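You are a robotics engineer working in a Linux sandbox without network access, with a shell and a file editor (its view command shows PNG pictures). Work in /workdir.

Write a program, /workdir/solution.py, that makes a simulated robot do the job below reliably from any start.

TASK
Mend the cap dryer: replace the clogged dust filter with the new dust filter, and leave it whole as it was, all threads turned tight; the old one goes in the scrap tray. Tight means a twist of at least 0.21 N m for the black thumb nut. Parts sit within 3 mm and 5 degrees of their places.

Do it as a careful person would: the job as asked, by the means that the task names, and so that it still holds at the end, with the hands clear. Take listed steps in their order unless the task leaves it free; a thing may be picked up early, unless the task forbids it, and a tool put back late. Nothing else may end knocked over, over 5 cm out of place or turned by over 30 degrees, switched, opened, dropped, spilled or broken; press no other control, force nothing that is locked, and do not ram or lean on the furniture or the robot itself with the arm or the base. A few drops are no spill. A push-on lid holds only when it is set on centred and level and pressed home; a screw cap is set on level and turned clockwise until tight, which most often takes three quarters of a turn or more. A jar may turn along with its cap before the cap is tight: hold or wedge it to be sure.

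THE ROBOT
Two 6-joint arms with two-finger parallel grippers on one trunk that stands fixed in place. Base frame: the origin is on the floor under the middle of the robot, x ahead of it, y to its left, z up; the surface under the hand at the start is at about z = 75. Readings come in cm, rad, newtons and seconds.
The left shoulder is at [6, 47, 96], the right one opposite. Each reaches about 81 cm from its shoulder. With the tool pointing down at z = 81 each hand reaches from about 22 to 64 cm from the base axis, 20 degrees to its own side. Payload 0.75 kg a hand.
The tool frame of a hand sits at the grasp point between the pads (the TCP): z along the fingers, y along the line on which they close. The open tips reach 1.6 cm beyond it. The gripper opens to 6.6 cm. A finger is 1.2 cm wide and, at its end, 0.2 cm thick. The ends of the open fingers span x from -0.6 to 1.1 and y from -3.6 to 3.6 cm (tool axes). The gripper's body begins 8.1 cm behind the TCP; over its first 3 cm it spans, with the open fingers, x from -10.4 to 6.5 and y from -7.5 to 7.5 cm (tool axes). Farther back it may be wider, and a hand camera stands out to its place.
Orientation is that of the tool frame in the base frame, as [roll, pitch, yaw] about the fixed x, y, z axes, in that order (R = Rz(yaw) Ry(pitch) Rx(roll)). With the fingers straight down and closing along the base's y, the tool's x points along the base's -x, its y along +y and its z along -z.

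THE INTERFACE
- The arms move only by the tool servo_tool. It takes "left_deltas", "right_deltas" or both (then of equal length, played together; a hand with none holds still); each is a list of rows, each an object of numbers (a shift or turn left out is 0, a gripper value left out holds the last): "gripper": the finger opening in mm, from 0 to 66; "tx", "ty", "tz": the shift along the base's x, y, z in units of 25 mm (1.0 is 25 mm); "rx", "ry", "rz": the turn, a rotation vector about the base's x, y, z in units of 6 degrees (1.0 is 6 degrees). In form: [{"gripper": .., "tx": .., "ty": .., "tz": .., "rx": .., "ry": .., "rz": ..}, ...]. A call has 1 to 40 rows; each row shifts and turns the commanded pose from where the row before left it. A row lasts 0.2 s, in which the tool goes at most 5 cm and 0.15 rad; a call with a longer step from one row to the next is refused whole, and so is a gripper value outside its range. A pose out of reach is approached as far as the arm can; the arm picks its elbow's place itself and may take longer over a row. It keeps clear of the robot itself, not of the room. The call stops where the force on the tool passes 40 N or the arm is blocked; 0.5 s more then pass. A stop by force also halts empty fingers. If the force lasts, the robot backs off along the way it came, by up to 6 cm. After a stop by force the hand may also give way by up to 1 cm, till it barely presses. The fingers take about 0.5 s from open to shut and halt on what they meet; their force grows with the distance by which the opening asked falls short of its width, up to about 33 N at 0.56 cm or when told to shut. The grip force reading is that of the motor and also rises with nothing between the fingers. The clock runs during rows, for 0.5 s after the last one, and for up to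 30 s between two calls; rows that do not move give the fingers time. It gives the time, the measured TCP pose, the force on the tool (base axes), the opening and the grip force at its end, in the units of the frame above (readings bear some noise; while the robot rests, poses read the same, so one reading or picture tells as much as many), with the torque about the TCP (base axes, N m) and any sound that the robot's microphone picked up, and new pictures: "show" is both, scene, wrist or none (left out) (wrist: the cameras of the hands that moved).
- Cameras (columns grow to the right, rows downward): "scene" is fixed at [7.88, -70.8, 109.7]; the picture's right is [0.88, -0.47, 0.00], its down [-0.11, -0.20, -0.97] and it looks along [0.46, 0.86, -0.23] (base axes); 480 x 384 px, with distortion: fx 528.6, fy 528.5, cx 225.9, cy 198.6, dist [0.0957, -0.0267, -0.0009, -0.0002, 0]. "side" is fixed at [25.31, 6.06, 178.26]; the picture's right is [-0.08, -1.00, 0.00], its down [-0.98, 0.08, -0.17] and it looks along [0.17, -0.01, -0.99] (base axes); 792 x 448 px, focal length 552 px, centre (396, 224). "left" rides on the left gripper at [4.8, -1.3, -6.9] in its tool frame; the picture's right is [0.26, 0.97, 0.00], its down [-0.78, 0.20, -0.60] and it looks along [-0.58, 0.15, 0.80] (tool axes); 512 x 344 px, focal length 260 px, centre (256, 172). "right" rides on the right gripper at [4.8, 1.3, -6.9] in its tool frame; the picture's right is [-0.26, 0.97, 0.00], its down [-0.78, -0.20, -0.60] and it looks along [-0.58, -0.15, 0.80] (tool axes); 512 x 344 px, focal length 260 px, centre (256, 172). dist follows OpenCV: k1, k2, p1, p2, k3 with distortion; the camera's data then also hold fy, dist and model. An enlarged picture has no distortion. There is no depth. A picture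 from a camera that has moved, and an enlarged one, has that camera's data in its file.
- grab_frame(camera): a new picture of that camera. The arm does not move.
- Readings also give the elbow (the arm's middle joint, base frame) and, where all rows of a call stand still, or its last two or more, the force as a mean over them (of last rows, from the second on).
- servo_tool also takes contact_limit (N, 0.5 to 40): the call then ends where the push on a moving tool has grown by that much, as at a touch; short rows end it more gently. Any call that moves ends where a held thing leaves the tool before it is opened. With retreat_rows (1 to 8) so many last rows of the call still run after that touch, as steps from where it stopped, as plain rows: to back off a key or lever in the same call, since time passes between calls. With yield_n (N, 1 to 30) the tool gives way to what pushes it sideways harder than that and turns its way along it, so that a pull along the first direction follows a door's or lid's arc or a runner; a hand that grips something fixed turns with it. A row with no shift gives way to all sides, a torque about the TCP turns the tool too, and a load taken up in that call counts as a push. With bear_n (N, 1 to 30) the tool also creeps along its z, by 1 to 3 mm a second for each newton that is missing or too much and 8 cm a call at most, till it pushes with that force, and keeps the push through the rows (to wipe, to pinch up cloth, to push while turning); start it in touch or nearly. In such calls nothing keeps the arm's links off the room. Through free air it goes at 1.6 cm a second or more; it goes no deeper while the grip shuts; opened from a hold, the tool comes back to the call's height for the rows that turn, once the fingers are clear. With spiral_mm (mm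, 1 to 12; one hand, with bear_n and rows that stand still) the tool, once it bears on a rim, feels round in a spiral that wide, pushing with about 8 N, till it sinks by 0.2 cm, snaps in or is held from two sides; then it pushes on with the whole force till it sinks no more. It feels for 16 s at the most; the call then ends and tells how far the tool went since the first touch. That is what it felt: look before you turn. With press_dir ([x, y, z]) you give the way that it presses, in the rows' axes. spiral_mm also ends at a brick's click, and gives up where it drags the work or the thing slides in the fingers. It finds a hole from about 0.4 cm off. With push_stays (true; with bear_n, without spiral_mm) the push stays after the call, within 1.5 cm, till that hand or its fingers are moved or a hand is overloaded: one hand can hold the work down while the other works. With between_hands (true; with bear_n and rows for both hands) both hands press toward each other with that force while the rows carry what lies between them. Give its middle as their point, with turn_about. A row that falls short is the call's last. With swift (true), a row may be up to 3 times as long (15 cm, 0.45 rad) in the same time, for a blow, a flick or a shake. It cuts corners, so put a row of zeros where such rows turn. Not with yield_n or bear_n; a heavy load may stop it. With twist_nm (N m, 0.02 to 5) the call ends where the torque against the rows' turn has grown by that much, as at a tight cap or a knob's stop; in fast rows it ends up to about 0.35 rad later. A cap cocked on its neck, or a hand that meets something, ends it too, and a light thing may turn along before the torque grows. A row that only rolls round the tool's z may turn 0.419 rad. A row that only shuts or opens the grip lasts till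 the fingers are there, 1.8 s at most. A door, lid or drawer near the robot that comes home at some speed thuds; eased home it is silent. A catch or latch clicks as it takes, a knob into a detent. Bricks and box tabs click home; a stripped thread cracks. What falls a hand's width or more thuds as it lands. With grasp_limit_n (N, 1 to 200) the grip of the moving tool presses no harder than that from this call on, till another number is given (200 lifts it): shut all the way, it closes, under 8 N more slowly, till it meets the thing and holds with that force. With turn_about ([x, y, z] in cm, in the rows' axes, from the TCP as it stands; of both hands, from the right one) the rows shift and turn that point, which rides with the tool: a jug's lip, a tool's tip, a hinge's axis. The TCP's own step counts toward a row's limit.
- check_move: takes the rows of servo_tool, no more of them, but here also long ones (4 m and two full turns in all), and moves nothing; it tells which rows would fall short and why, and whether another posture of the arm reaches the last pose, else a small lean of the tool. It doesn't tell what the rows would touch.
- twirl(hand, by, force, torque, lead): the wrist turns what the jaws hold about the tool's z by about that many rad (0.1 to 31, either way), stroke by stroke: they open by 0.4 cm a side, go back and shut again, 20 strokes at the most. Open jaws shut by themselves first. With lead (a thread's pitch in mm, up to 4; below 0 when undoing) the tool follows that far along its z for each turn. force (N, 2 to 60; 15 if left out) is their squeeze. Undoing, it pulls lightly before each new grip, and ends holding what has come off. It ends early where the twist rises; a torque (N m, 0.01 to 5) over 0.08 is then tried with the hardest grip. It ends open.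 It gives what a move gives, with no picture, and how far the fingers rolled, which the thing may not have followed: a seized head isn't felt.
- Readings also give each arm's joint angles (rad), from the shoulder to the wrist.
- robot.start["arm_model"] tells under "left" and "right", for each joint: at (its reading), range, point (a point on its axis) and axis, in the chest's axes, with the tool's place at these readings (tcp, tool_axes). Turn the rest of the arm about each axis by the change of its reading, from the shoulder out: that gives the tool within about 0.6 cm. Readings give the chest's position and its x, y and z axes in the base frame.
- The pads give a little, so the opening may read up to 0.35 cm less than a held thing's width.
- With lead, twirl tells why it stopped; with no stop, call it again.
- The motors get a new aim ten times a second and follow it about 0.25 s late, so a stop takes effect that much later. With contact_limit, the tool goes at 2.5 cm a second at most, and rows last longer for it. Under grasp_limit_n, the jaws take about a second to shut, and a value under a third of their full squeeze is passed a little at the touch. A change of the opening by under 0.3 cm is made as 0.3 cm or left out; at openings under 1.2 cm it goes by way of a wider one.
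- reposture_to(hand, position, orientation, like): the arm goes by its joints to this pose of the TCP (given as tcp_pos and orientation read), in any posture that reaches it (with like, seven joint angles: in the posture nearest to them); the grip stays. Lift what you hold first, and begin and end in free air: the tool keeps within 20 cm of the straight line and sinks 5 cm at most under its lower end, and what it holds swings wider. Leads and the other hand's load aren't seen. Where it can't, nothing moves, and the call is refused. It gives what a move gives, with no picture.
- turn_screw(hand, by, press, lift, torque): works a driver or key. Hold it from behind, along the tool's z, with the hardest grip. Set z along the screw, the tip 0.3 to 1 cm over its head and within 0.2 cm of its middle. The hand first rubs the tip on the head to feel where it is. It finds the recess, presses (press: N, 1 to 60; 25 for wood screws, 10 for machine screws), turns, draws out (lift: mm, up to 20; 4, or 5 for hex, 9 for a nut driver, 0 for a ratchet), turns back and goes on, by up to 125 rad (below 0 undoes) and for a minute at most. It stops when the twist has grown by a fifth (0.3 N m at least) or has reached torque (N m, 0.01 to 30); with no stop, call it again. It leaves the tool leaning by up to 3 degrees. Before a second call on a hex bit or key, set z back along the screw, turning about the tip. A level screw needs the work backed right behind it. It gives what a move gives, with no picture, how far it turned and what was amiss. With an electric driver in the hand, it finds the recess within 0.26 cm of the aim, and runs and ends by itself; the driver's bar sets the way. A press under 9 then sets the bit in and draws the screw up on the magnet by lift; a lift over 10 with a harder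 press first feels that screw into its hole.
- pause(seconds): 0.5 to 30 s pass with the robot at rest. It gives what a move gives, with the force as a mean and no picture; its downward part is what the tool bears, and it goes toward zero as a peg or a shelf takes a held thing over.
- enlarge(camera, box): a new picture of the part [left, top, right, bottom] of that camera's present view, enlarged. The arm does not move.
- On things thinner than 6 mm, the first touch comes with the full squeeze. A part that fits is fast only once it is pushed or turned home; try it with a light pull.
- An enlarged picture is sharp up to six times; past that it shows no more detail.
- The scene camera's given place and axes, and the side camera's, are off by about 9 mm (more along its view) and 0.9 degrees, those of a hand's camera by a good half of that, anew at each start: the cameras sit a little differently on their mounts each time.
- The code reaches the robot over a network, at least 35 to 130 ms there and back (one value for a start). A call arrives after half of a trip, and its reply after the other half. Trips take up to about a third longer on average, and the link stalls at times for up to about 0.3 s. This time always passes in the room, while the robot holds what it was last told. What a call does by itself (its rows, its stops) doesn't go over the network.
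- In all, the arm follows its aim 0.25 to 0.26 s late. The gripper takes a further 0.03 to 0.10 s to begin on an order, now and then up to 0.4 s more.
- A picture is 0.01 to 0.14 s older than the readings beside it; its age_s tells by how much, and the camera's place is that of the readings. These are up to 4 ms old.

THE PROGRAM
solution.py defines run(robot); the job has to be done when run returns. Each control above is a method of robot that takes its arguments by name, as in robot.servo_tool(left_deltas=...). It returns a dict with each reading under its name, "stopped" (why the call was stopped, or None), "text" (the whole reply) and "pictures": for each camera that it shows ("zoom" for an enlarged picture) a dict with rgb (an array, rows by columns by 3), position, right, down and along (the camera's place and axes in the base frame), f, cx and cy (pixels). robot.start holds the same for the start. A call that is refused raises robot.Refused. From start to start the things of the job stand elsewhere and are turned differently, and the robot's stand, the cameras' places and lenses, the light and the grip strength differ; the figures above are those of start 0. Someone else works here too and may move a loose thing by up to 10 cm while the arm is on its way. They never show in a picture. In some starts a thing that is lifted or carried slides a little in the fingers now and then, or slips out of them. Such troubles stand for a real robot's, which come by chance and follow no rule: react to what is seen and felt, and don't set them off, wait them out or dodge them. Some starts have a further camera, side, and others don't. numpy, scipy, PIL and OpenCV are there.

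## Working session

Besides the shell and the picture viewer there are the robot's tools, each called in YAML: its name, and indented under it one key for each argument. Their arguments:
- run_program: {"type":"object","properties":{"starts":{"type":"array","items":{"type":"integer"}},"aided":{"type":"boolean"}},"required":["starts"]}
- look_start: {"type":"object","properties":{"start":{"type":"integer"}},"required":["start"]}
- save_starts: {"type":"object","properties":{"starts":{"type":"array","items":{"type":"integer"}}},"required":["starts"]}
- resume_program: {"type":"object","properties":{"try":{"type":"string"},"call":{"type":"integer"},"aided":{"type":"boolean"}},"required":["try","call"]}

Start 0 reads:
t: 0.0
left_tcp_pos: [31.97, 14.97, 102.68]
left_orientation: [3.129, -0.01, 3.14]
left_contact_force: [0.3, -0.2, -1.0]
left_moment: [-0.05, 0.03, 0.03]
left_gripper_width: 6.61
left_finger_force: 0.0
left_joint angles: [0.89, 0.194, 0.0, 1.431, 0.002, 1.534, 0.887]
left_elbow: [13.3, 38.02, 124.28]
right_tcp_pos: [32.81, -12.89, 105.73]
right_orientation: [-3.133, -0.007, -3.138]
right_contact_force: [-0.8, -0.1, 1.1]
right_moment: [-0.02, -0.04, -0.01]
right_gripper_width: 6.61
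right_finger_force: 0.0
right_joint angles: [0.904, 0.269, 0.0, 1.222, 0.0, 1.663, 0.899]
right_elbow: [14.51, -36.19, 123.32]
chest position: [-0.0, 0.02, 96.0]
chest axes: [[1.0, 0.0, 0.0], [0.0, 1.0, 0.0], [0.0, 0.0, 1.0]]
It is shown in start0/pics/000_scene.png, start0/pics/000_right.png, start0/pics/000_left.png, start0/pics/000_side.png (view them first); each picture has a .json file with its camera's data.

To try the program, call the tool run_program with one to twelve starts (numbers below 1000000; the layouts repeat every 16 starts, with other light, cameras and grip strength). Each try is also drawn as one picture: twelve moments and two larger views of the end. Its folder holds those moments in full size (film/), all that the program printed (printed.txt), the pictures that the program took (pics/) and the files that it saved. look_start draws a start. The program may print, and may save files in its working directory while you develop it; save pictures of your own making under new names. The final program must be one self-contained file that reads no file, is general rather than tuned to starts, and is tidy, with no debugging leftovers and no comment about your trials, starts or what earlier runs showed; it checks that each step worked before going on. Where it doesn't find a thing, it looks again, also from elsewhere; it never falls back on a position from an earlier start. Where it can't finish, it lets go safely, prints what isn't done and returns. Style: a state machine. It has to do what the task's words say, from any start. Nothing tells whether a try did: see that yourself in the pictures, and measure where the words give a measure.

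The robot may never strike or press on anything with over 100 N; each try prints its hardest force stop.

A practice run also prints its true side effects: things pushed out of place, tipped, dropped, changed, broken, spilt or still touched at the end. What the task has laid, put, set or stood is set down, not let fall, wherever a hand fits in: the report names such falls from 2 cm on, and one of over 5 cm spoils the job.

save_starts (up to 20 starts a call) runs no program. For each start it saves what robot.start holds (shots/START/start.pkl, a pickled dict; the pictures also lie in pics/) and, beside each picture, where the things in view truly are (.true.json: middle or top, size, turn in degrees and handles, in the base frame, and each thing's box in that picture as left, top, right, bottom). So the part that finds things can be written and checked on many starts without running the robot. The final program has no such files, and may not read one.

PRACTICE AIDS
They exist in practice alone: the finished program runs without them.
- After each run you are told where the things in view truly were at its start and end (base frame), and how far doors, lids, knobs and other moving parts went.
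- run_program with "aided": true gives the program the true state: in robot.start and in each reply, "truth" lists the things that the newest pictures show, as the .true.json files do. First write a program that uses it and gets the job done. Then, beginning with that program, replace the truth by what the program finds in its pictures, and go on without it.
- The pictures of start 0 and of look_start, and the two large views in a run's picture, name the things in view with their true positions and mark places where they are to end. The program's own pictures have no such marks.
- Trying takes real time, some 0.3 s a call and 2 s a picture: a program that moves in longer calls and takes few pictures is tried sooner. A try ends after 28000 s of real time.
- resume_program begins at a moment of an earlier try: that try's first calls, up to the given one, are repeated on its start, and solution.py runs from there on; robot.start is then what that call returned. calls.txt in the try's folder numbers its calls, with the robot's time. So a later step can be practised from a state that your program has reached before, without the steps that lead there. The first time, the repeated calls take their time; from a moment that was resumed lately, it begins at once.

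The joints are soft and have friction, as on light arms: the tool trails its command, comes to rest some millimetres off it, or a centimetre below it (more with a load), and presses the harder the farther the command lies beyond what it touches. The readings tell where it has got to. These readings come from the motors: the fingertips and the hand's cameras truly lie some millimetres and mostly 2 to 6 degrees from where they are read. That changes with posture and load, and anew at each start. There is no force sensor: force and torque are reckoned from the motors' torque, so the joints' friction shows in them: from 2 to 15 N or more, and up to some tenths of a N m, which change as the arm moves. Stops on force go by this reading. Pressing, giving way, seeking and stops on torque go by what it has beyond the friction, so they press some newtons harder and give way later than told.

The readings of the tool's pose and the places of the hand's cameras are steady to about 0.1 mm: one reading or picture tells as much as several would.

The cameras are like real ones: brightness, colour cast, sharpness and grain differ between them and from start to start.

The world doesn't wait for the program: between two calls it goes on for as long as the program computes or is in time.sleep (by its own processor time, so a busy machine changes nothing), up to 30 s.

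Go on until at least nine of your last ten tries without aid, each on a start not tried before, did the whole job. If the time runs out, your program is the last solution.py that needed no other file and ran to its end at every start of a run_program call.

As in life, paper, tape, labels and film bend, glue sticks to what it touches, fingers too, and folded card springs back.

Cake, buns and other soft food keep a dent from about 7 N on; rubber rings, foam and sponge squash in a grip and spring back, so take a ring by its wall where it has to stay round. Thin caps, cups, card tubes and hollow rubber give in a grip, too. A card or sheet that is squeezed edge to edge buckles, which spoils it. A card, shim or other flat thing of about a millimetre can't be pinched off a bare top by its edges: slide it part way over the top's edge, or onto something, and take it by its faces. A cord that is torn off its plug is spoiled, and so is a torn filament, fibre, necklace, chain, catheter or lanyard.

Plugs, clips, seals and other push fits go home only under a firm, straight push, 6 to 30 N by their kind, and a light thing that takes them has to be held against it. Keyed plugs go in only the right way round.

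```bash
cd /workdir; ls -laR . | head -50; cat start0/pics/*.json; nproc; python3 -c "import cv2, scipy, numpy; print(cv2.__version__, scipy.__version__, numpy.__version__)"
```

```text
.:
total 16
drwxr-xr-x  4 agent agent 4096 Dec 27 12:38 .
drwxr-xr-x 22 root  root  4096 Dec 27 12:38 ..
drwxr-xr-x  2 agent agent 4096 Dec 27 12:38 pics
drwxr-xr-x  3 agent agent 4096 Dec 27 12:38 start0

./pics:
total 8
drwxr-xr-x 2 agent agent 4096 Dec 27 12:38 .
drwxr-xr-x 4 agent agent 4096 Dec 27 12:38 ..

./start0:
total 12
drwxr-xr-x 3 agent agent 4096 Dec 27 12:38 .
drwxr-xr-x 4 agent agent 4096 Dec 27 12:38 ..
drwxr-xr-x 2 agent agent 4096 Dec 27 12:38 pics

./start0/pics:
total 1208
drwxr-xr-x 2 agent agent   4096 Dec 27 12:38 .
drwxr-xr-x 3 agent agent   4096 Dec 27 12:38 ..
-rw-r--r-- 1 agent agent    196 Jan  1  1970 000_left.json
-rw-r--r-- 1 agent agent 228098 Jan  1  1970 000_left.png
-rw-r--r-- 1 agent agent    199 Jan  1  1970 000_right.json
-rw-r--r-- 1 agent agent 236560 Jan  1  1970 000_right.png
-rw-r--r-- 1 agent agent    273 Jan  1  1970 000_scene.json
-rw-r--r-- 1 agent agent 243316 Jan  1  1970 000_scene.png
-rw-r--r-- 1 agent agent    195 Jan  1  1970 000_side.json
-rw-r--r-- 1 agent agent 498229 Jan  1  1970 000_side.png
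{"position": [27.32, 13.52, 109.72], "right": [-0.2539, 0.9671, 0.0144], "down": [0.7824, 0.1966, 0.5908], "along": [0.5685, 0.1614, -0.8067], "f": 260.2, "cx": 256.0, "cy": 172.0, "age_s": 0.118}{"position": [28.07, -11.57, 112.79], "right": [0.2514, 0.9678, -0.0116], "down": [0.7805, -0.1956, 0.5938], "along": [0.5724, -0.1583, -0.8046], "f": 260.2, "cx": 256.0, "cy": 172.0, "age_s": 0.094}{"position": [7.88, -70.8, 109.7], "right": [0.8817, -0.4718, 0.0], "down": [-0.1088, -0.2033, -0.9731], "along": [0.4591, 0.858, -0.2305], "f": 528.6, "cx": 225.9, "cy": 198.6, "fy": 528.5, "dist": [0.0957, -0.0267, -0.0009, -0.0002, 0], "model": "radial", "age_s": 0.096}{"position": [25.31, 6.06, 178.26], "right": [-0.0769, -0.997, 0.0], "down": [-0.9832, 0.0759, -0.1658], "along": [0.1653, -0.0128, -0.9862], "f": 551.8, "cx": 396.0, "cy": 224.0, "age_s": 0.117}2
4.12.0 1.16.1 2.3.5
```

View /workdir/start0/pics/000_scene.png

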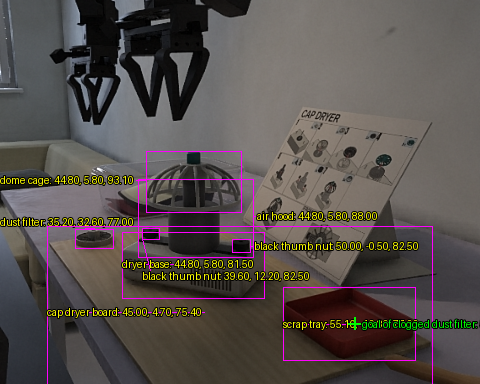

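View /workdir/start0/pics/000_side.png

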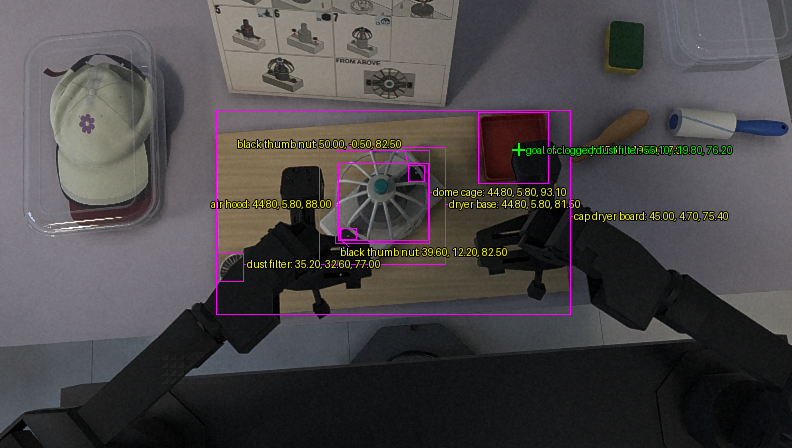

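View /workdir/start0/pics/000_left.png

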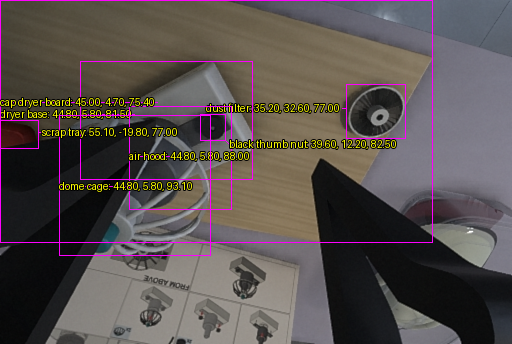

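View /workdir/start0/pics/000_right.png

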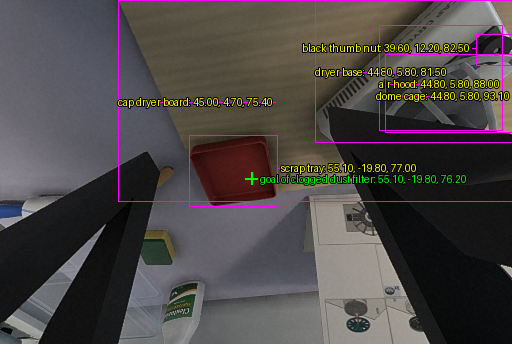

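save_starts:
  starts: [0,1,2,3,4,5,6,7,8,9,10,11,12,13,14,15]

```text
shots/0: start.pkl, pics/000_scene.true.json, pics/000_right.true.json, pics/000_left.true.json, pics/000_side.true.json
shots/1: start.pkl, pics/000_scene.true.json, pics/000_right.true.json, pics/000_left.true.json, pics/000_side.true.json
shots/2: start.pkl, pics/000_scene.true.json, pics/000_right.true.json, pics/000_left.true.json, pics/000_side.true.json
shots/3: start.pkl, pics/000_scene.true.json, pics/000_right.true.json, pics/000_left.true.json, pics/000_side.true.json
shots/4: start.pkl, pics/000_scene.true.json, pics/000_right.true.json, pics/000_left.true.json, pics/000_side.true.json
shots/5: start.pkl, pics/000_scene.true.json, pics/000_right.true.json, pics/000_left.true.json, pics/000_side.true.json
shots/6: start.pkl, pics/000_scene.true.json, pics/000_right.true.json, pics/000_left.true.json, pics/000_side.true.json
shots/7: start.pkl, pics/000_scene.true.json, pics/000_right.true.json, pics/000_left.true.json, pics/000_side.true.json
shots/8: start.pkl, pics/000_scene.true.json, pics/000_right.true.json, pics/000_left.true.json, pics/000_side.true.json
shots/9: start.pkl, pics/000_scene.true.json, pics/000_right.true.json, pics/000_left.true.json, pics/000_side.true.json
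shots/10: start.pkl, pics/000_scene.true.json, pics/000_right.true.json, pics/000_left.true.json, pics/000_side.true.json
shots/11: start.pkl, pics/000_scene.true.json, pics/000_right.true.json, pics/000_left.true.json, pics/000_side.true.json
shots/12: start.pkl, pics/000_scene.true.json, pics/000_right.true.json, pics/000_left.true.json, pics/000_side.true.json
shots/13: start.pkl, pics/000_scene.true.json, pics/000_right.true.json, pics/000_left.true.json, pics/000_side.true.json
shots/14: start.pkl, pics/000_scene.true.json, pics/000_right.true.json, pics/000_left.true.json, pics/000_side.true.json
shots/15: start.pkl, pics/000_scene.true.json, pics/000_right.true.json, pics/000_left.true.json, pics/000_side.true.json
```

```bash
cd /workdir; ls shots/0 shots/0/pics; cat shots/0/pics/000_side.true.json; echo; python3 -c "
import pickle
d=pickle.load(open('shots/0/start.pkl','rb'))
for k,v in d.items():
    if k=='pictures':
        for c,p in v.items(): print(c,{a:(b if a!='rgb' else b.shape) for a,b in p.items()})
    else: print(k,':',v)
"
```

```text
shots/0:
pics
start.pkl

shots/0/pics:
000_left.json
000_left.png
000_left.true.json
000_right.json
000_right.png
000_right.true.json
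000_scene.json
000_scene.png
000_scene.true.json
000_side.json
000_side.png
000_side.true.json
{"time_s": 0.0, "things": [{"name": "dryer base", "centre": [44.8, 5.8, 81.5], "size": [21.0, 11.5, 11.5], "yaw": -51.0, "tilt": 0, "foot_top_z": [75.8, 87.3], "box": [319, 147, 445, 264]}, {"name": "dust filter", "centre": [35.2, 32.6, 77.0], "size": [7.2, 7.2, 2.5], "yaw": 12.0, "tilt": 0, "foot_top_z": [75.8, 78.3], "box": [219, 253, 243, 281]}, {"name": "air hood", "centre": [44.8, 5.8, 88.0], "size": [19.4, 8.4, 13.5], "yaw": -51.0, "tilt": 0, "foot_top_z": [81.3, 94.8], "box": [338, 163, 428, 240]}, {"name": "dome cage", "centre": [44.8, 5.8, 93.1], "size": [15.4, 15.4, 7.8], "yaw": -51.0, "tilt": 0, "foot_top_z": [89.2, 97.0], "box": [335, 150, 429, 243]}, {"name": "black thumb nut", "centre": [39.6, 12.2, 82.5], "size": [2.8, 2.8, 1.4], "yaw": -51.0, "tilt": 0, "foot_top_z": [81.8, 83.2], "box": [340, 228, 356, 239]}, {"name": "black thumb nut", "centre": [50.0, -0.5, 82.5], "size": [2.8, 2.8, 1.4], "yaw": -51.0, "tilt": 0, "foot_top_z": [81.8, 83.2], "box": [408, 165, 424, 181]}, {"name": "dryer scrap", "top": [55.1, -19.8, 76.2], "size": [11.9, 11.9], "yaw": -90.0}, {"name": "cap dryer board", "centre": [45.0, 4.7, 75.4], "size": [64.0, 35.0, 0.8], "yaw": -90.0, "tilt": 0, "foot_top_z": [75.0, 75.8], "box": [216, 110, 570, 314]}, {"name": "scrap tray", "centre": [55.1, -19.8, 77.0], "size": [12.5, 12.5, 2.5], "yaw": -90.0, "tilt": 0, "foot_top_z": [75.8, 78.3], "box": [478, 112, 548, 183]}]}
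stopped : None
text : t: 0.0
left_tcp_pos: [31.97, 14.97, 102.68]
left_orientation: [3.129, -0.01, 3.14]
left_contact_force: [0.3, -0.2, -1.0]
left_moment: [-0.05, 0.03, 0.03]
left_gripper_width: 6.61
left_finger_force: 0.0
left_joint angles: [0.89, 0.194, 0.0, 1.431, 0.002, 1.534, 0.887]
left_elbow: [13.3, 38.02, 124.28]
right_tcp_pos: [32.81, -12.89, 105.73]
right_orientation: [-3.133, -0.007, -3.138]
right_contact_force: [-0.8, -0.1, 1.1]
right_moment: [-0.02, -0.04, -0.01]
right_gripper_width: 6.61
right_finger_force: 0.0
right_joint angles: [0.904, 0.269, 0.0, 1.222, 0.0, 1.663, 0.899]
right_elbow: [14.51, -36.19, 123.32]
chest position: [-0.0, 0.02, 96.0]
chest axes: [[1.0, 0.0, 0.0], [0.0, 1.0, 0.0], [0.0, 0.0, 1.0]]
t : 0.0
left_tcp_pos : [31.97, 14.97, 102.68]
left_orientation : [3.129, -0.01, 3.14]
left_contact_force : [0.3, -0.2, -1.0]
left_moment : [-0.05, 0.03, 0.03]
left_gripper_width : 6.61
left_finger_force : 0.0
left_joint angles : [0.89, 0.194, 0.0, 1.431, 0.002, 1.534, 0.887]
left_elbow : [13.3, 38.02, 124.28]
right_tcp_pos : [32.81, -12.89, 105.73]
right_orientation : [-3.133, -0.007, -3.138]
right_contact_force : [-0.8, -0.1, 1.1]
right_moment : [-0.02, -0.04, -0.01]
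right_gripper_width : 6.61
right_finger_force : 0.0
right_joint angles : [0.904, 0.269, 0.0, 1.222, 0.0, 1.663, 0.899]
right_elbow : [14.51, -36.19, 123.32]
chest position : [-0.0, 0.02, 96.0]
chest axes : [[1.0, 0.0, 0.0], [0.0, 1.0, 0.0], [0.0, 0.0, 1.0]]
scene {'position': array([  7.88, -70.8 , 109.7 ]), 'right': array([ 0.8817, -0.4718,  0.    ]), 'down': array([-0.1088, -0.2033, -0.9731]), 'along': array([ 0.4591,  0.858 , -0.2305]), 'f': 528.6, 'cx': 225.9, 'cy': 198.6, 'fy': 528.5, 'dist': array([ 0.0957, -0.0267, -0.0009, -0.0002,  0.    ]), 'model': 'radial', 'age_s': 0.096, 'rgb': (384, 480, 3)}
right {'position': array([ 28.07, -11.57, 112.79]), 'right': array([ 0.2514,  0.9678, -0.0116]), 'down': array([ 0.7805, -0.1956,  0.5938]), 'along': array([ 0.5724, -0.1583, -0.8046]), 'f': 260.2, 'cx': 256.0, 'cy': 172.0, 'age_s': 0.094, 'rgb': (344, 512, 3)}
left {'position': array([ 27.32,  13.52, 109.72]), 'right': array([-0.2539,  0.9671,  0.0144]), 'down': array([0.7824, 0.1966, 0.5908]), 'along': array([ 0.5685,  0.1614, -0.8067]), 'f': 260.2, 'cx': 256.0, 'cy': 172.0, 'age_s': 0.118, 'rgb': (344, 512, 3)}
side {'position': array([ 25.31,   6.06, 178.26]), 'right': array([-0.0769, -0.997 ,  0.    ]), 'down': array([-0.9832,  0.0759, -0.1658]), 'along': array([ 0.1653, -0.0128, -0.9862]), 'f': 551.8, 'cx': 396.0, 'cy': 224.0, 'age_s': 0.117, 'rgb': (448, 792, 3)}
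arm_model : {'left': {'at': [0.88942, 0.19391, 0.0, 1.43117, 0.00105, 1.53397, 0.88593], 'range': [[-3.05433, 3.05433], [-1.81514, 1.22173], [0.0, 0.0], [0.03491, 3.10669], [-3.05433, 3.05433], [-1.8326, 2.19911], [-3.05433, 3.05433]], 'point': [[6.0, 47.0, -4.8], [6.0, 47.0, 0.0], [6.0, 47.0, 0.0], [13.32, 37.97, 28.29], [25.9, 22.46, 27.21], [32.19, 14.71, 26.66], [32.07, 14.84, 16.19]], 'axis': [[0.0, 0.0, -1.0], [0.7767, 0.6299, 0.0], [0.0, 0.0, 0.0], [0.7767, 0.6299, 0.0], [-0.629, 0.7755, 0.0542], [0.7766, 0.63, -0.0011], [0.0119, -0.0128, 0.9998]], 'slides': [False, False, False, False, False, False, False], 'tcp': [31.96, 14.96, 6.69], 'tool_axes': [[-0.9999, 0.0026, 0.0111], [0.0027, 0.9999, 0.0128], [-0.0111, 0.0128, -0.9999]]}, 'right': {'at': [0.9046, 0.26948, 0.0, 1.22208, 0.00035, 1.6626, 0.89972], 'range': [[-3.05433, 3.05433], [-1.81514, 1.22173], [0.0, 0.0], [0.03491, 3.10669], [-3.05433, 3.05433], [-1.8326, 2.19911], [-3.05433, 3.05433]], 'point': [[6.0, -47.0, -4.81], [6.0, -47.0, 0.0], [6.0, -47.0, 0.0], [14.48, -36.21, 27.33], [26.8, -20.54, 28.92], [32.96, -12.7, 29.71], [32.88, -12.8, 19.24]], 'axis': [[0.0, 0.0, 1.0], [-0.7862, 0.618, 0.0], [0.0, 0.0, 0.0], [-0.7862, 0.618, 0.0], [0.6161, 0.7837, 0.0793], [-0.7862, 0.618, 0.0003], [-0.0079, -0.0096, -0.9999]], 'slides': [False, False, False, False, False, False, False], 'tcp': [32.81, -12.89, 9.74], 'tool_axes': [[-1.0, -0.0041, 0.0072], [-0.0042, 0.9999, -0.0096], [-0.0071, -0.0096, -0.9999]]}}
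```

```bash
cd /workdir; python3 -c "
import json,glob
for s in range(16):
    seen={}
    for f in sorted(glob.glob(f'shots/{s}/pics/*.true.json')):
        d=json.load(open(f))
        L=d if isinstance(d,list) else d.get('things',d)
        for t in L:
            t=dict(t); t.pop('box',None)
            seen[json.dumps(t)]=1
    print('---',s)
    for k in seen: print(k)
" | head -150
```

```text
--- 0
{"name": "dryer base", "centre": [44.8, 5.8, 81.5], "size": [21.0, 11.5, 11.5], "yaw": -51.0, "tilt": 0, "foot_top_z": [75.8, 87.3]}
{"name": "dust filter", "centre": [35.2, 32.6, 77.0], "size": [7.2, 7.2, 2.5], "yaw": 12.0, "tilt": 0, "foot_top_z": [75.8, 78.3]}
{"name": "air hood", "centre": [44.8, 5.8, 88.0], "size": [19.4, 8.4, 13.5], "yaw": -51.0, "tilt": 0, "foot_top_z": [81.3, 94.8]}
{"name": "dome cage", "centre": [44.8, 5.8, 93.1], "size": [15.4, 15.4, 7.8], "yaw": -51.0, "tilt": 0, "foot_top_z": [89.2, 97.0]}
{"name": "black thumb nut", "centre": [39.6, 12.2, 82.5], "size": [2.8, 2.8, 1.4], "yaw": -51.0, "tilt": 0, "foot_top_z": [81.8, 83.2]}
{"name": "black thumb nut", "centre": [50.0, -0.5, 82.5], "size": [2.8, 2.8, 1.4], "yaw": -51.0, "tilt": 0, "foot_top_z": [81.8, 83.2]}
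{"name": "dryer scrap", "top": [55.1, -19.8, 76.2], "size": [11.9, 11.9], "yaw": -90.0}
{"name": "cap dryer board", "centre": [45.0, 4.7, 75.4], "size": [64.0, 35.0, 0.8], "yaw": -90.0, "tilt": 0, "foot_top_z": [75.0, 75.8]}
{"name": "scrap tray", "centre": [55.1, -19.8, 77.0], "size": [12.5, 12.5, 2.5], "yaw": -90.0, "tilt": 0, "foot_top_z": [75.8, 78.3]}
--- 1
{"name": "dryer base", "centre": [45.5, 12.4, 81.5], "size": [21.0, 11.5, 11.5], "yaw": -84.0, "tilt": 0, "foot_top_z": [75.8, 87.3]}
{"name": "dust filter", "centre": [31.6, 27.0, 77.0], "size": [7.2, 7.2, 2.5], "yaw": -139.0, "tilt": 0, "foot_top_z": [75.8, 78.3]}
{"name": "air hood", "centre": [45.5, 12.4, 88.0], "size": [19.4, 8.4, 13.5], "yaw": -84.0, "tilt": 0, "foot_top_z": [81.3, 94.8]}
{"name": "dome cage", "centre": [45.5, 12.4, 93.1], "size": [15.4, 15.4, 7.8], "yaw": -84.0, "tilt": 0, "foot_top_z": [89.2, 97.0]}
{"name": "black thumb nut", "centre": [44.7, 20.6, 82.5], "size": [2.8, 2.8, 1.4], "yaw": -84.0, "tilt": 0, "foot_top_z": [81.8, 83.2]}
{"name": "black thumb nut", "centre": [46.3, 4.2, 82.5], "size": [2.8, 2.8, 1.4], "yaw": -84.0, "tilt": 0, "foot_top_z": [81.8, 83.2]}
{"name": "dryer scrap", "top": [50.3, -24.3, 76.2], "size": [11.9, 11.9], "yaw": -90.0}
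{"name": "cap dryer board", "centre": [40.1, 0.1, 75.4], "size": [64.0, 35.0, 0.8], "yaw": -90.0, "tilt": 0, "foot_top_z": [75.0, 75.8]}
{"name": "box lid", "centre": [56.3, 50.8, 85.0], "size": [23.3, 36.7, 1.5], "yaw": -88.0, "tilt": 0, "foot_top_z": [84.2, 85.8]}
{"name": "scrap tray", "centre": [50.3, -24.3, 77.0], "size": [12.5, 12.5, 2.5], "yaw": -90.0, "tilt": 0, "foot_top_z": [75.8, 78.3]}
{"name": "baseball cap", "centre": [59.4, 50.4, 82.4], "corners": [[70.7, 53.1, 83.0], [45.6, 57.8, 78.8], [44.8, 45.6, 78.0], [67.3, 43.0, 81.0]], "top_z": 85.4, "own_corners": [[46.5, 58.4, 78.8], [46.5, 44.1, 77.7], [67.3, 43.0, 81.0], [67.0, 56.6, 83.2]], "lies_open": 0.71}
{"name": "baseball cap", "centre": [57.2, 51.4, 79.9], "corners": [[65.5, 44.8, 77.6], [70.0, 60.7, 81.2], [41.5, 57.2, 76.9], [42.4, 43.7, 76.7]], "top_z": 85.0, "own_corners": [[42.3, 58.0, 76.5], [43.3, 43.0, 76.3], [64.3, 43.8, 76.5], [70.0, 60.7, 81.2]], "lies_open": 0.68}
{"name": "baseball cap", "centre": [56.9, 51.4, 79.6], "corners": [[65.0, 45.2, 77.5], [66.6, 57.5, 75.4], [42.4, 57.8, 75.8], [43.0, 43.9, 75.8]], "top_z": 84.5, "own_corners": [[43.3, 58.6, 75.6], [43.9, 43.2, 75.6], [64.7, 45.3, 76.4], [64.8, 58.8, 76.6]], "lies_open": 0.7}
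{"name": "storage box", "centre": [56.3, 50.8, 80.0], "size": [22.4, 35.8, 10.0], "yaw": -88.0, "tilt": 0, "foot_top_z": [75.0, 85.0]}
--- 2
{"name": "dryer base", "centre": [48.3, 7.7, 81.5], "size": [21.0, 11.5, 11.5], "yaw": -88.0, "tilt": 0, "foot_top_z": [75.8, 87.3]}
{"name": "dust filter", "centre": [34.9, 30.7, 77.0], "size": [7.2, 7.2, 2.5], "yaw": 142.0, "tilt": 0, "foot_top_z": [75.8, 78.3]}
{"name": "air hood", "centre": [48.3, 7.7, 88.0], "size": [19.4, 8.4, 13.5], "yaw": -88.0, "tilt": 0, "foot_top_z": [81.3, 94.8]}
{"name": "dome cage", "centre": [48.3, 7.7, 93.1], "size": [15.4, 15.4, 7.8], "yaw": -88.0, "tilt": 0, "foot_top_z": [89.2, 97.0]}
{"name": "black thumb nut", "centre": [48.0, 15.9, 82.5], "size": [2.8, 2.8, 1.4], "yaw": -88.0, "tilt": 0, "foot_top_z": [81.8, 83.2]}
{"name": "black thumb nut", "centre": [48.6, -0.5, 82.5], "size": [2.8, 2.8, 1.4], "yaw": -88.0, "tilt": 0, "foot_top_z": [81.8, 83.2]}
{"name": "dryer scrap", "top": [51.2, -14.7, 76.2], "size": [11.9, 11.9], "yaw": -91.0}
{"name": "scrap tray", "centre": [51.2, -14.7, 77.0], "size": [12.5, 12.5, 2.5], "yaw": -91.0, "tilt": 0, "foot_top_z": [75.8, 78.3]}
{"name": "cap dryer board", "centre": [41.5, 9.9, 75.4], "size": [64.0, 35.0, 0.8], "yaw": -91.0, "tilt": 0, "foot_top_z": [75.0, 75.8]}
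{"name": "cap brush", "centre": [50.9, -32.8, 76.6], "size": [17.5, 3.8, 3.2], "yaw": -62.0, "tilt": 0, "foot_top_z": [75.0, 78.2]}
--- 3
{"name": "dryer base", "centre": [36.7, -8.9, 81.5], "size": [21.0, 11.5, 11.5], "yaw": -98.0, "tilt": 0, "foot_top_z": [75.8, 87.3]}
{"name": "dust filter", "centre": [36.0, 21.9, 77.0], "size": [7.2, 7.2, 2.5], "yaw": 78.0, "tilt": 0, "foot_top_z": [75.8, 78.3]}
{"name": "air hood", "centre": [36.7, -8.9, 88.0], "size": [19.4, 8.4, 13.5], "yaw": -98.0, "tilt": 0, "foot_top_z": [81.3, 94.8]}
{"name": "dome cage", "centre": [36.7, -8.9, 93.1], "size": [15.4, 15.4, 7.8], "yaw": -98.0, "tilt": 0, "foot_top_z": [89.2, 97.0]}
{"name": "black thumb nut", "centre": [37.8, -0.8, 82.5], "size": [2.8, 2.8, 1.4], "yaw": -98.0, "tilt": 0, "foot_top_z": [81.8, 83.2]}
{"name": "black thumb nut", "centre": [35.5, -17.0, 82.5], "size": [2.8, 2.8, 1.4], "yaw": -98.0, "tilt": 0, "foot_top_z": [81.8, 83.2]}
{"name": "dryer scrap", "top": [53.5, -27.2, 76.2], "size": [11.9, 11.9], "yaw": -89.0}
{"name": "cap dryer board", "centre": [43.1, -2.8, 75.4], "size": [64.0, 35.0, 0.8], "yaw": -89.0, "tilt": 0, "foot_top_z": [75.0, 75.8]}
{"name": "scrap tray", "centre": [53.5, -27.2, 77.0], "size": [12.5, 12.5, 2.5], "yaw": -89.0, "tilt": 0, "foot_top_z": [75.8, 78.3]}
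{"name": "cap brush", "centre": [50.9, -47.8, 76.6], "size": [17.5, 3.8, 3.2], "yaw": -62.0, "tilt": 0, "foot_top_z": [75.0, 78.2]}
{"name": "cap dryer leaflet", "centre": [76.0, 1.5, 88.3], "size": [42.0, 19.3, 26.5], "yaw": -84.0, "tilt": 0, "foot_top_z": [75.0, 101.5]}
--- 4
{"name": "dryer base", "centre": [34.0, 10.4, 81.5], "size": [21.0, 11.5, 11.5], "yaw": -103.0, "tilt": 0, "foot_top_z": [75.8, 87.3]}
{"name": "dust filter", "centre": [29.4, 32.5, 77.0], "size": [7.2, 7.2, 2.5], "yaw": 156.0, "tilt": 0, "foot_top_z": [75.8, 78.3]}
{"name": "air hood", "centre": [34.0, 10.4, 88.0], "size": [19.4, 8.4, 13.5], "yaw": -103.0, "tilt": 0, "foot_top_z": [81.3, 94.8]}
{"name": "dome cage", "centre": [34.0, 10.4, 93.1], "size": [15.4, 15.4, 7.8], "yaw": -103.0, "tilt": 0, "foot_top_z": [89.2, 97.0]}
{"name": "black thumb nut", "centre": [35.9, 18.4, 82.5], "size": [2.8, 2.8, 1.4], "yaw": -103.0, "tilt": 0, "foot_top_z": [81.8, 83.2]}
{"name": "black thumb nut", "centre": [32.2, 2.4, 82.5], "size": [2.8, 2.8, 1.4], "yaw": -103.0, "tilt": 0, "foot_top_z": [81.8, 83.2]}
{"name": "dryer scrap", "top": [46.4, -11.9, 76.2], "size": [11.9, 11.9], "yaw": -90.0}
{"name": "cap dryer board", "centre": [36.6, 12.6, 75.4], "size": [64.0, 35.0, 0.8], "yaw": -90.0, "tilt": 0, "foot_top_z": [75.0, 75.8]}
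{"name": "scrap tray", "centre": [46.4, -11.9, 77.0], "size": [12.5, 12.5, 2.5], "yaw": -90.0, "tilt": 0, "foot_top_z": [75.8, 78.3]}
{"name": "cap dryer leaflet", "centre": [70.8, 7.0, 88.3], "size": [42.0, 19.3, 26.5], "yaw": -91.0, "tilt": 0, "foot_top_z": [75.0, 101.5]}
{"name": "box lid", "centre": [51.3, 60.8, 85.0], "size": [23.3, 36.7, 1.5], "yaw": -88.0, "tilt": 0, "foot_top_z": [84.2, 85.8]}
--- 5
{"name": "dryer base", "centre": [39.2, 5.8, 81.5], "size": [21.0, 11.5, 11.5], "yaw": -134.0, "tilt": 0, "foot_top_z": [75.8, 87.3]}
{"name": "dust filter", "centre": [36.9, 36.1, 77.0], "size": [7.2, 7.2, 2.5], "yaw": -165.0, "tilt": 0, "foot_top_z": [75.8, 78.3]}
{"name": "air hood", "centre": [39.2, 5.8, 88.0], "size": [19.4, 8.4, 13.5], "yaw": -134.0, "tilt": 0, "foot_top_z": [81.3, 94.8]}
{"name": "dome cage", "centre": [39.2, 5.8, 93.1], "size": [15.4, 15.4, 7.8], "yaw": -134.0, "tilt": 0, "foot_top_z": [89.2, 97.0]}
{"name": "black thumb nut", "centre": [45.0, 11.6, 82.5], "size": [2.8, 2.8, 1.4], "yaw": -134.0, "tilt": 0, "foot_top_z": [81.8, 83.2]}
{"name": "black thumb nut", "centre": [33.5, -0.1, 82.5], "size": [2.8, 2.8, 1.4], "yaw": -134.0, "tilt": 0, "foot_top_z": [81.8, 83.2]}
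{"name": "dryer scrap", "top": [49.7, -13.3, 76.2], "size": [11.9, 11.9], "yaw": -90.0}
{"name": "scrap tray", "centre": [49.7, -13.3, 77.0], "size": [12.5, 12.5, 2.5], "yaw": -90.0, "tilt": 0, "foot_top_z": [75.8, 78.3]}
{"name": "cap dryer board", "centre": [39.8, 11.2, 75.4], "size": [64.0, 35.0, 0.8], "yaw": -90.0, "tilt": 0, "foot_top_z": [75.0, 75.8]}
{"name": "cap brush", "centre": [50.9, -32.8, 76.6], "size": [17.5, 3.8, 3.2], "yaw": -62.0, "tilt": 0, "foot_top_z": [75.0, 78.2]}
--- 6
{"name": "dryer base", "centre": [49.4, 9.4, 81.5], "size": [21.0, 11.5, 11.5], "yaw": -95.0, "tilt": 0, "foot_top_z": [75.8, 87.3]}
{"name": "dust filter", "centre": [42.6, 28.6, 77.0], "size": [7.2, 7.2, 2.5], "yaw": 171.0, "tilt": 0, "foot_top_z": [75.8, 78.3]}
{"name": "air hood", "centre": [49.4, 9.4, 88.0], "size": [19.4, 8.4, 13.5], "yaw": -95.0, "tilt": 0, "foot_top_z": [81.3, 94.8]}
{"name": "dome cage", "centre": [49.4, 9.4, 93.1], "size": [15.4, 15.4, 7.8], "yaw": -95.0, "tilt": 0, "foot_top_z": [89.2, 97.0]}
{"name": "black thumb nut", "centre": [50.0, 17.5, 82.5], "size": [2.8, 2.8, 1.4], "yaw": -95.0, "tilt": 0, "foot_top_z": [81.8, 83.2]}
{"name": "black thumb nut", "centre": [48.7, 1.2, 82.5], "size": [2.8, 2.8, 1.4], "yaw": -95.0, "tilt": 0, "foot_top_z": [81.8, 83.2]}
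{"name": "dryer scrap", "top": [50.9, -20.0, 76.2], "size": [11.9, 11.9], "yaw": -91.0}
{"name": "cap dryer board", "centre": [41.4, 4.7, 75.4], "size": [64.0, 35.0, 0.8], "yaw": -91.0, "tilt": 0, "foot_top_z": [75.0, 75.8]}
{"name": "scrap tray", "centre": [50.9, -20.0, 77.0], "size": [12.5, 12.5, 2.5], "yaw": -91.0, "tilt": 0, "foot_top_z": [75.8, 78.3]}
{"name": "cap dryer leaflet", "centre": [76.5, 2.3, 88.3], "size": [42.0, 19.3, 26.5], "yaw": -93.0, "tilt": 0, "foot_top_z": [75.0, 101.5]}
--- 7
{"name": "dryer base", "centre": [36.8, 8.6, 81.5], "size": [21.0, 11.5, 11.5], "yaw": -94.0, "tilt": 0, "foot_top_z": [75.8, 87.3]}
{"name": "dust filter", "centre": [35.6, 27.6, 77.0], "size": [7.2, 7.2, 2.5], "yaw": -3.0, "tilt": 0, "foot_top_z": [75.8, 78.3]}
{"name": "air hood", "centre": [36.8, 8.6, 88.0], "size": [19.4, 8.4, 13.5], "yaw": -94.0, "tilt": 0, "foot_top_z": [81.3, 94.8]}
{"name": "dome cage", "centre": [36.8, 8.6, 93.1], "size": [15.4, 15.4, 7.8], "yaw": -94.0, "tilt": 0, "foot_top_z": [89.2, 97.0]}
{"name": "black thumb nut", "centre": [37.4, 16.8, 82.5], "size": [2.8, 2.8, 1.4], "yaw": -94.0, "tilt": 0, "foot_top_z": [81.8, 83.2]}
{"name": "black thumb nut", "centre": [36.2, 0.4, 82.5], "size": [2.8, 2.8, 1.4], "yaw": -94.0, "tilt": 0, "foot_top_z": [81.8, 83.2]}
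{"name": "dryer scrap", "top": [53.6, -20.1, 76.2], "size": [11.9, 11.9], "yaw": -90.0}
{"name": "box lid", "centre": [56.3, 50.8, 85.0], "size": [23.3, 36.7, 1.5], "yaw": -88.0, "tilt": 0, "foot_top_z": [84.2, 85.8]}
{"name": "baseball cap", "centre": [59.4, 50.4, 82.4], "corners": [[70.7, 53.1, 83.0], [45.6, 57.8, 78.8], [44.8, 45.6, 78.0], [67.3, 43.0, 81.0]], "top_z": 85.4, "own_corners": [[46.5, 58.4, 78.8], [46.5, 44.1, 77.7], [67.3, 43.0, 81.0], [67.0, 56.6, 83.2]], "lies_open": 0.71}
{"name": "cap dryer board", "centre": [43.5, 4.4, 75.4], "size": [64.0, 35.0, 0.8], "yaw": -90.0, "tilt": 0, "foot_top_z": [75.0, 75.8]}
{"name": "baseball cap", "centre": [57.2, 51.4, 79.9], "corners": [[65.5, 44.8, 77.6], [70.0, 60.7, 81.2], [41.5, 57.2, 76.9], [42.4, 43.7, 76.7]], "top_z": 85.0, "own_corners": [[42.3, 58.0, 76.5], [43.3, 43.0, 76.3], [64.3, 43.8, 76.5], [70.0, 60.7, 81.2]], "lies_open": 0.68}
{"name": "storage box", "centre": [56.3, 50.8, 80.0], "size": [22.4, 35.8, 10.0], "yaw": -88.0, "tilt": 0, "foot_top_z": [75.0, 85.0]}
{"name": "scrap tray", "centre": [53.6, -20.1, 77.0], "size": [12.5, 12.5, 2.5], "yaw": -90.0, "tilt": 0, "foot_top_z": [75.8, 78.3]}
--- 8
{"name": "dryer base", "centre": [31.6, 0.7, 81.5], "size": [21.0, 11.5, 11.5], "yaw": -90.0, "tilt": 0, "foot_top_z": [75.8, 87.3]}
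{"name": "dust filter", "centre": [32.5, 28.5, 77.0], "size": [7.2, 7.2, 2.5], "yaw": -135.0, "tilt": 0, "foot_top_z": [75.8, 78.3]}
{"name": "air hood", "centre": [31.6, 0.7, 88.0], "size": [19.4, 8.4, 13.5], "yaw": -90.0, "tilt": 0, "foot_top_z": [81.3, 94.8]}
{"name": "dome cage", "centre": [31.6, 0.7, 93.1], "size": [15.4, 15.4, 7.8], "yaw": -90.0, "tilt": 0, "foot_top_z": [89.2, 97.0]}
{"name": "black thumb nut", "centre": [31.6, 8.9, 82.5], "size": [2.8, 2.8, 1.4], "yaw": -90.0, "tilt": 0, "foot_top_z": [81.8, 83.2]}
{"name": "black thumb nut", "centre": [31.5, -7.5, 82.5], "size": [2.8, 2.8, 1.4], "yaw": -90.0, "tilt": 0, "foot_top_z": [81.8, 83.2]}
{"name": "dryer scrap", "top": [46.9, -16.6, 76.2], "size": [11.9, 11.9], "yaw": -91.0}
{"name": "scrap tray", "centre": [46.9, -16.6, 77.0], "size": [12.5, 12.5, 2.5], "yaw": -91.0, "tilt": 0, "foot_top_z": [75.8, 78.3]}
{"name": "cap dryer board", "centre": [37.3, 8.1, 75.4], "size": [64.0, 35.0, 0.8], "yaw": -91.0, "tilt": 0, "foot_top_z": [75.0, 75.8]}
{"name": "cap brush", "centre": [45.9, -37.8, 76.6], "size": [17.5, 3.8, 3.2], "yaw": -62.0, "tilt": 0, "foot_top_z": [75.0, 78.2]}
--- 9
{"name": "dryer base", "centre": [39.5, 6.2, 81.5], "size": [21.0, 11.5, 11.5], "yaw": -127.0, "tilt": 0, "foot_top_z": [75.8, 87.3]}
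{"name": "dust filter", "centre": [32.3, 31.1, 77.0], "size": [7.2, 7.2, 2.5], "yaw": -166.0, "tilt": 0, "foot_top_z": [75.8, 78.3]}
{"name": "air hood", "centre": [39.5, 6.2, 88.0], "size": [19.4, 8.4, 13.5], "yaw": -127.0, "tilt": 0, "foot_top_z": [81.3, 94.8]}
{"name": "dome cage", "centre": [39.5, 6.2, 93.1], "size": [15.4, 15.4, 7.8], "yaw": -127.0, "tilt": 0, "foot_top_z": [89.2, 97.0]}
{"name": "black thumb nut", "centre": [44.4, 12.7, 82.5], "size": [2.8, 2.8, 1.4], "yaw": -127.0, "tilt": 0, "foot_top_z": [81.8, 83.2]}
{"name": "black thumb nut", "centre": [34.6, -0.4, 82.5], "size": [2.8, 2.8, 1.4], "yaw": -127.0, "tilt": 0, "foot_top_z": [81.8, 83.2]}
{"name": "dryer scrap", "top": [53.6, -19.2, 76.2], "size": [11.9, 11.9], "yaw": -88.0}
{"name": "cap dryer board", "centre": [42.8, 5.0, 75.4], "size": [64.0, 35.0, 0.8], "yaw": -88.0, "tilt": 0, "foot_top_z": [75.0, 75.8]}
{"name": "scrap tray", "centre": [53.6, -19.2, 77.0], "size": [12.5, 12.5, 2.5], "yaw": -88.0, "tilt": 0, "foot_top_z": [75.8, 78.3]}
{"name": "box lid", "centre": [56.3, 50.8, 85.0], "size": [23.3, 36.7, 1.5], "yaw": -88.0, "tilt": 0, "foot_top_z": [84.2, 85.8]}
{"name": "baseball cap", "centre": [59.4, 50.5, 82.4], "corners": [[70.6, 53.2, 83.0], [45.6, 57.8, 78.8], [44.8, 45.6, 78.0], [67.3, 43.0, 81.0]], "top_z": 85.4, "own_corners": [[46.5, 58.4, 78.8], [46.5, 44.1, 77.7], [67.3, 43.0, 81.0], [67.0, 56.6, 83.2]], "lies_open": 0.71}
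{"name": "baseball cap", "centre": [57.2, 51.4, 79.9], "corners": [[65.5, 44.8, 77.6], [70.0, 60.7, 81.2], [41.5, 57.2, 76.9], [42.4, 43.7, 76.7]], "top_z": 85.0, "own_corners": [[42.3, 58.0, 76.5], [43.3, 43.0, 76.3], [64.3, 43.8, 76.5], [70.0, 60.7, 81.2]], "lies_open": 0.68}
{"name": "storage box", "centre": [56.3, 50.8, 80.0], "size": [22.4, 35.8, 10.0], "yaw": -88.0, "tilt": 0, "foot_top_z": [75.0, 85.0]}
--- 10
{"name": "dryer base", "centre": [43.3, 1.7, 81.5], "size": [21.0, 11.5, 11.5], "yaw": -44.0, "tilt": 0, "foot_top_z": [75.8, 87.3]}
{"name": "dust filter", "centre": [37.1, 26.8, 77.0], "size": [7.2, 7.2, 2.5], "yaw": -113.0, "tilt": 0, "foot_top_z": [75.8, 78.3]}
{"name": "air hood", "centre": [43.3, 1.7, 88.0], "size": [19.4, 8.4, 13.5], "yaw": -44.0, "tilt": 0, "foot_top_z": [81.3, 94.8]}
{"name": "dome cage", "centre": [43.3, 1.7, 93.1], "size": [15.4, 15.4, 7.8], "yaw": -44.0, "tilt": 0, "foot_top_z": [89.2, 97.0]}
{"name": "black thumb nut", "centre": [37.3, 7.4, 82.5], "size": [2.8, 2.8, 1.4], "yaw": -44.0, "tilt": 0, "foot_top_z": [81.8, 83.2]}
{"name": "black thumb nut", "centre": [49.2, -3.9, 82.5], "size": [2.8, 2.8, 1.4], "yaw": -44.0, "tilt": 0, "foot_top_z": [81.8, 83.2]}
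{"name": "dryer scrap", "top": [54.2, -18.9, 76.2], "size": [11.9, 11.9], "yaw": -91.0}
{"name": "cap dryer board", "centre": [44.5, 5.7, 75.4], "size": [64.0, 35.0, 0.8], "yaw": -91.0, "tilt": 0, "foot_top_z": [75.0, 75.8]}
{"name": "scrap tray", "centre": [54.2, -18.9, 77.0], "size": [12.5, 12.5, 2.5], "yaw": -91.0, "tilt": 0, "foot_top_z": [75.8, 78.3]}
{"name": "cap brush", "centre": [55.9, -37.8, 76.6], "size": [17.5, 3.8, 3.2], "yaw": -62.0, "tilt": 0, "foot_top_z": [75.0, 78.2]}
--- 11
{"name": "dryer base", "centre": [52.2, 16.4, 81.5], "size": [21.0, 11.5, 11.5], "yaw": -113.0, "tilt": 0, "foot_top_z": [75.8, 87.3]}
{"name": "dust filter", "centre": [37.3, 21.3, 77.0], "size": [7.2, 7.2, 2.5], "yaw": -90.0, "tilt": 0, "foot_top_z": [75.8, 78.3]}
{"name": "air hood", "centre": [52.2, 16.4, 88.0], "size": [19.4, 8.4, 13.5], "yaw": -113.0, "tilt": 0, "foot_top_z": [81.3, 94.8]}
{"name": "dome cage", "centre": [52.2, 16.4, 93.1], "size": [15.4, 15.4, 7.8], "yaw": -113.0, "tilt": 0, "foot_top_z": [89.2, 97.0]}
{"name": "black thumb nut", "centre": [55.4, 23.9, 82.5], "size": [2.8, 2.8, 1.4], "yaw": -113.0, "tilt": 0, "foot_top_z": [81.8, 83.2]}
{"name": "black thumb nut", "centre": [49.0, 8.9, 82.5], "size": [2.8, 2.8, 1.4], "yaw": -113.0, "tilt": 0, "foot_top_z": [81.8, 83.2]}
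{"name": "dryer scrap", "top": [54.7, -15.7, 76.2], "size": [11.9, 11.9], "yaw": -159.0}
{"name": "cap dryer board", "centre": [47.2, 1.3, 75.4], "size": [64.0, 35.0, 0.8], "yaw": -90.0, "tilt": 0, "foot_top_z": [75.0, 75.8]}
{"name": "box lid", "centre": [61.3, 50.8, 85.0], "size": [23.3, 36.7, 1.5], "yaw": -88.0, "tilt": 0, "foot_top_z": [84.2, 85.8]}
{"name": "baseball cap", "centre": [64.4, 50.4, 82.4], "corners": [[75.7, 53.1, 83.0], [50.6, 57.8, 78.8], [49.8, 45.6, 78.0], [72.3, 43.0, 81.0]], "top_z": 85.4, "own_corners": [[51.5, 58.4, 78.8], [51.5, 44.1, 77.7], [72.3, 43.0, 81.0], [72.0, 56.6, 83.2]], "lies_open": 0.71}
{"name": "baseball cap", "centre": [62.2, 51.4, 79.9], "corners": [[70.5, 44.8, 77.6], [75.0, 60.7, 81.2], [46.5, 57.2, 76.9], [47.4, 43.7, 76.7]], "top_z": 85.0, "own_corners": [[47.3, 58.0, 76.5], [48.3, 43.0, 76.3], [69.3, 43.8, 76.5], [75.0, 60.7, 81.2]], "lies_open": 0.68}
{"name": "scrap tray", "centre": [54.7, -15.7, 77.0], "size": [12.5, 12.5, 2.5], "yaw": -159.0, "tilt": 0, "foot_top_z": [75.8, 78.3]}
{"name": "storage box", "centre": [61.3, 50.8, 80.0], "size": [22.4, 35.8, 10.0], "yaw": -88.0, "tilt": 0, "foot_top_z": [75.0, 85.0]}
--- 12
{"name": "dryer base", "centre": [36.1, 13.5, 81.5], "size": [21.0, 11.5, 11.5], "yaw": -128.0, "tilt": 0, "foot_top_z": [75.8, 87.3]}
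{"name": "dust filter", "centre": [33.2, 35.3, 77.0], "size": [7.2, 7.2, 2.5], "yaw": -88.0, "tilt": 0, "foot_top_z": [75.8, 78.3]}
{"name": "air hood", "centre": [36.1, 13.5, 88.0], "size": [19.4, 8.4, 13.5], "yaw": -128.0, "tilt": 0, "foot_top_z": [81.3, 94.8]}
```

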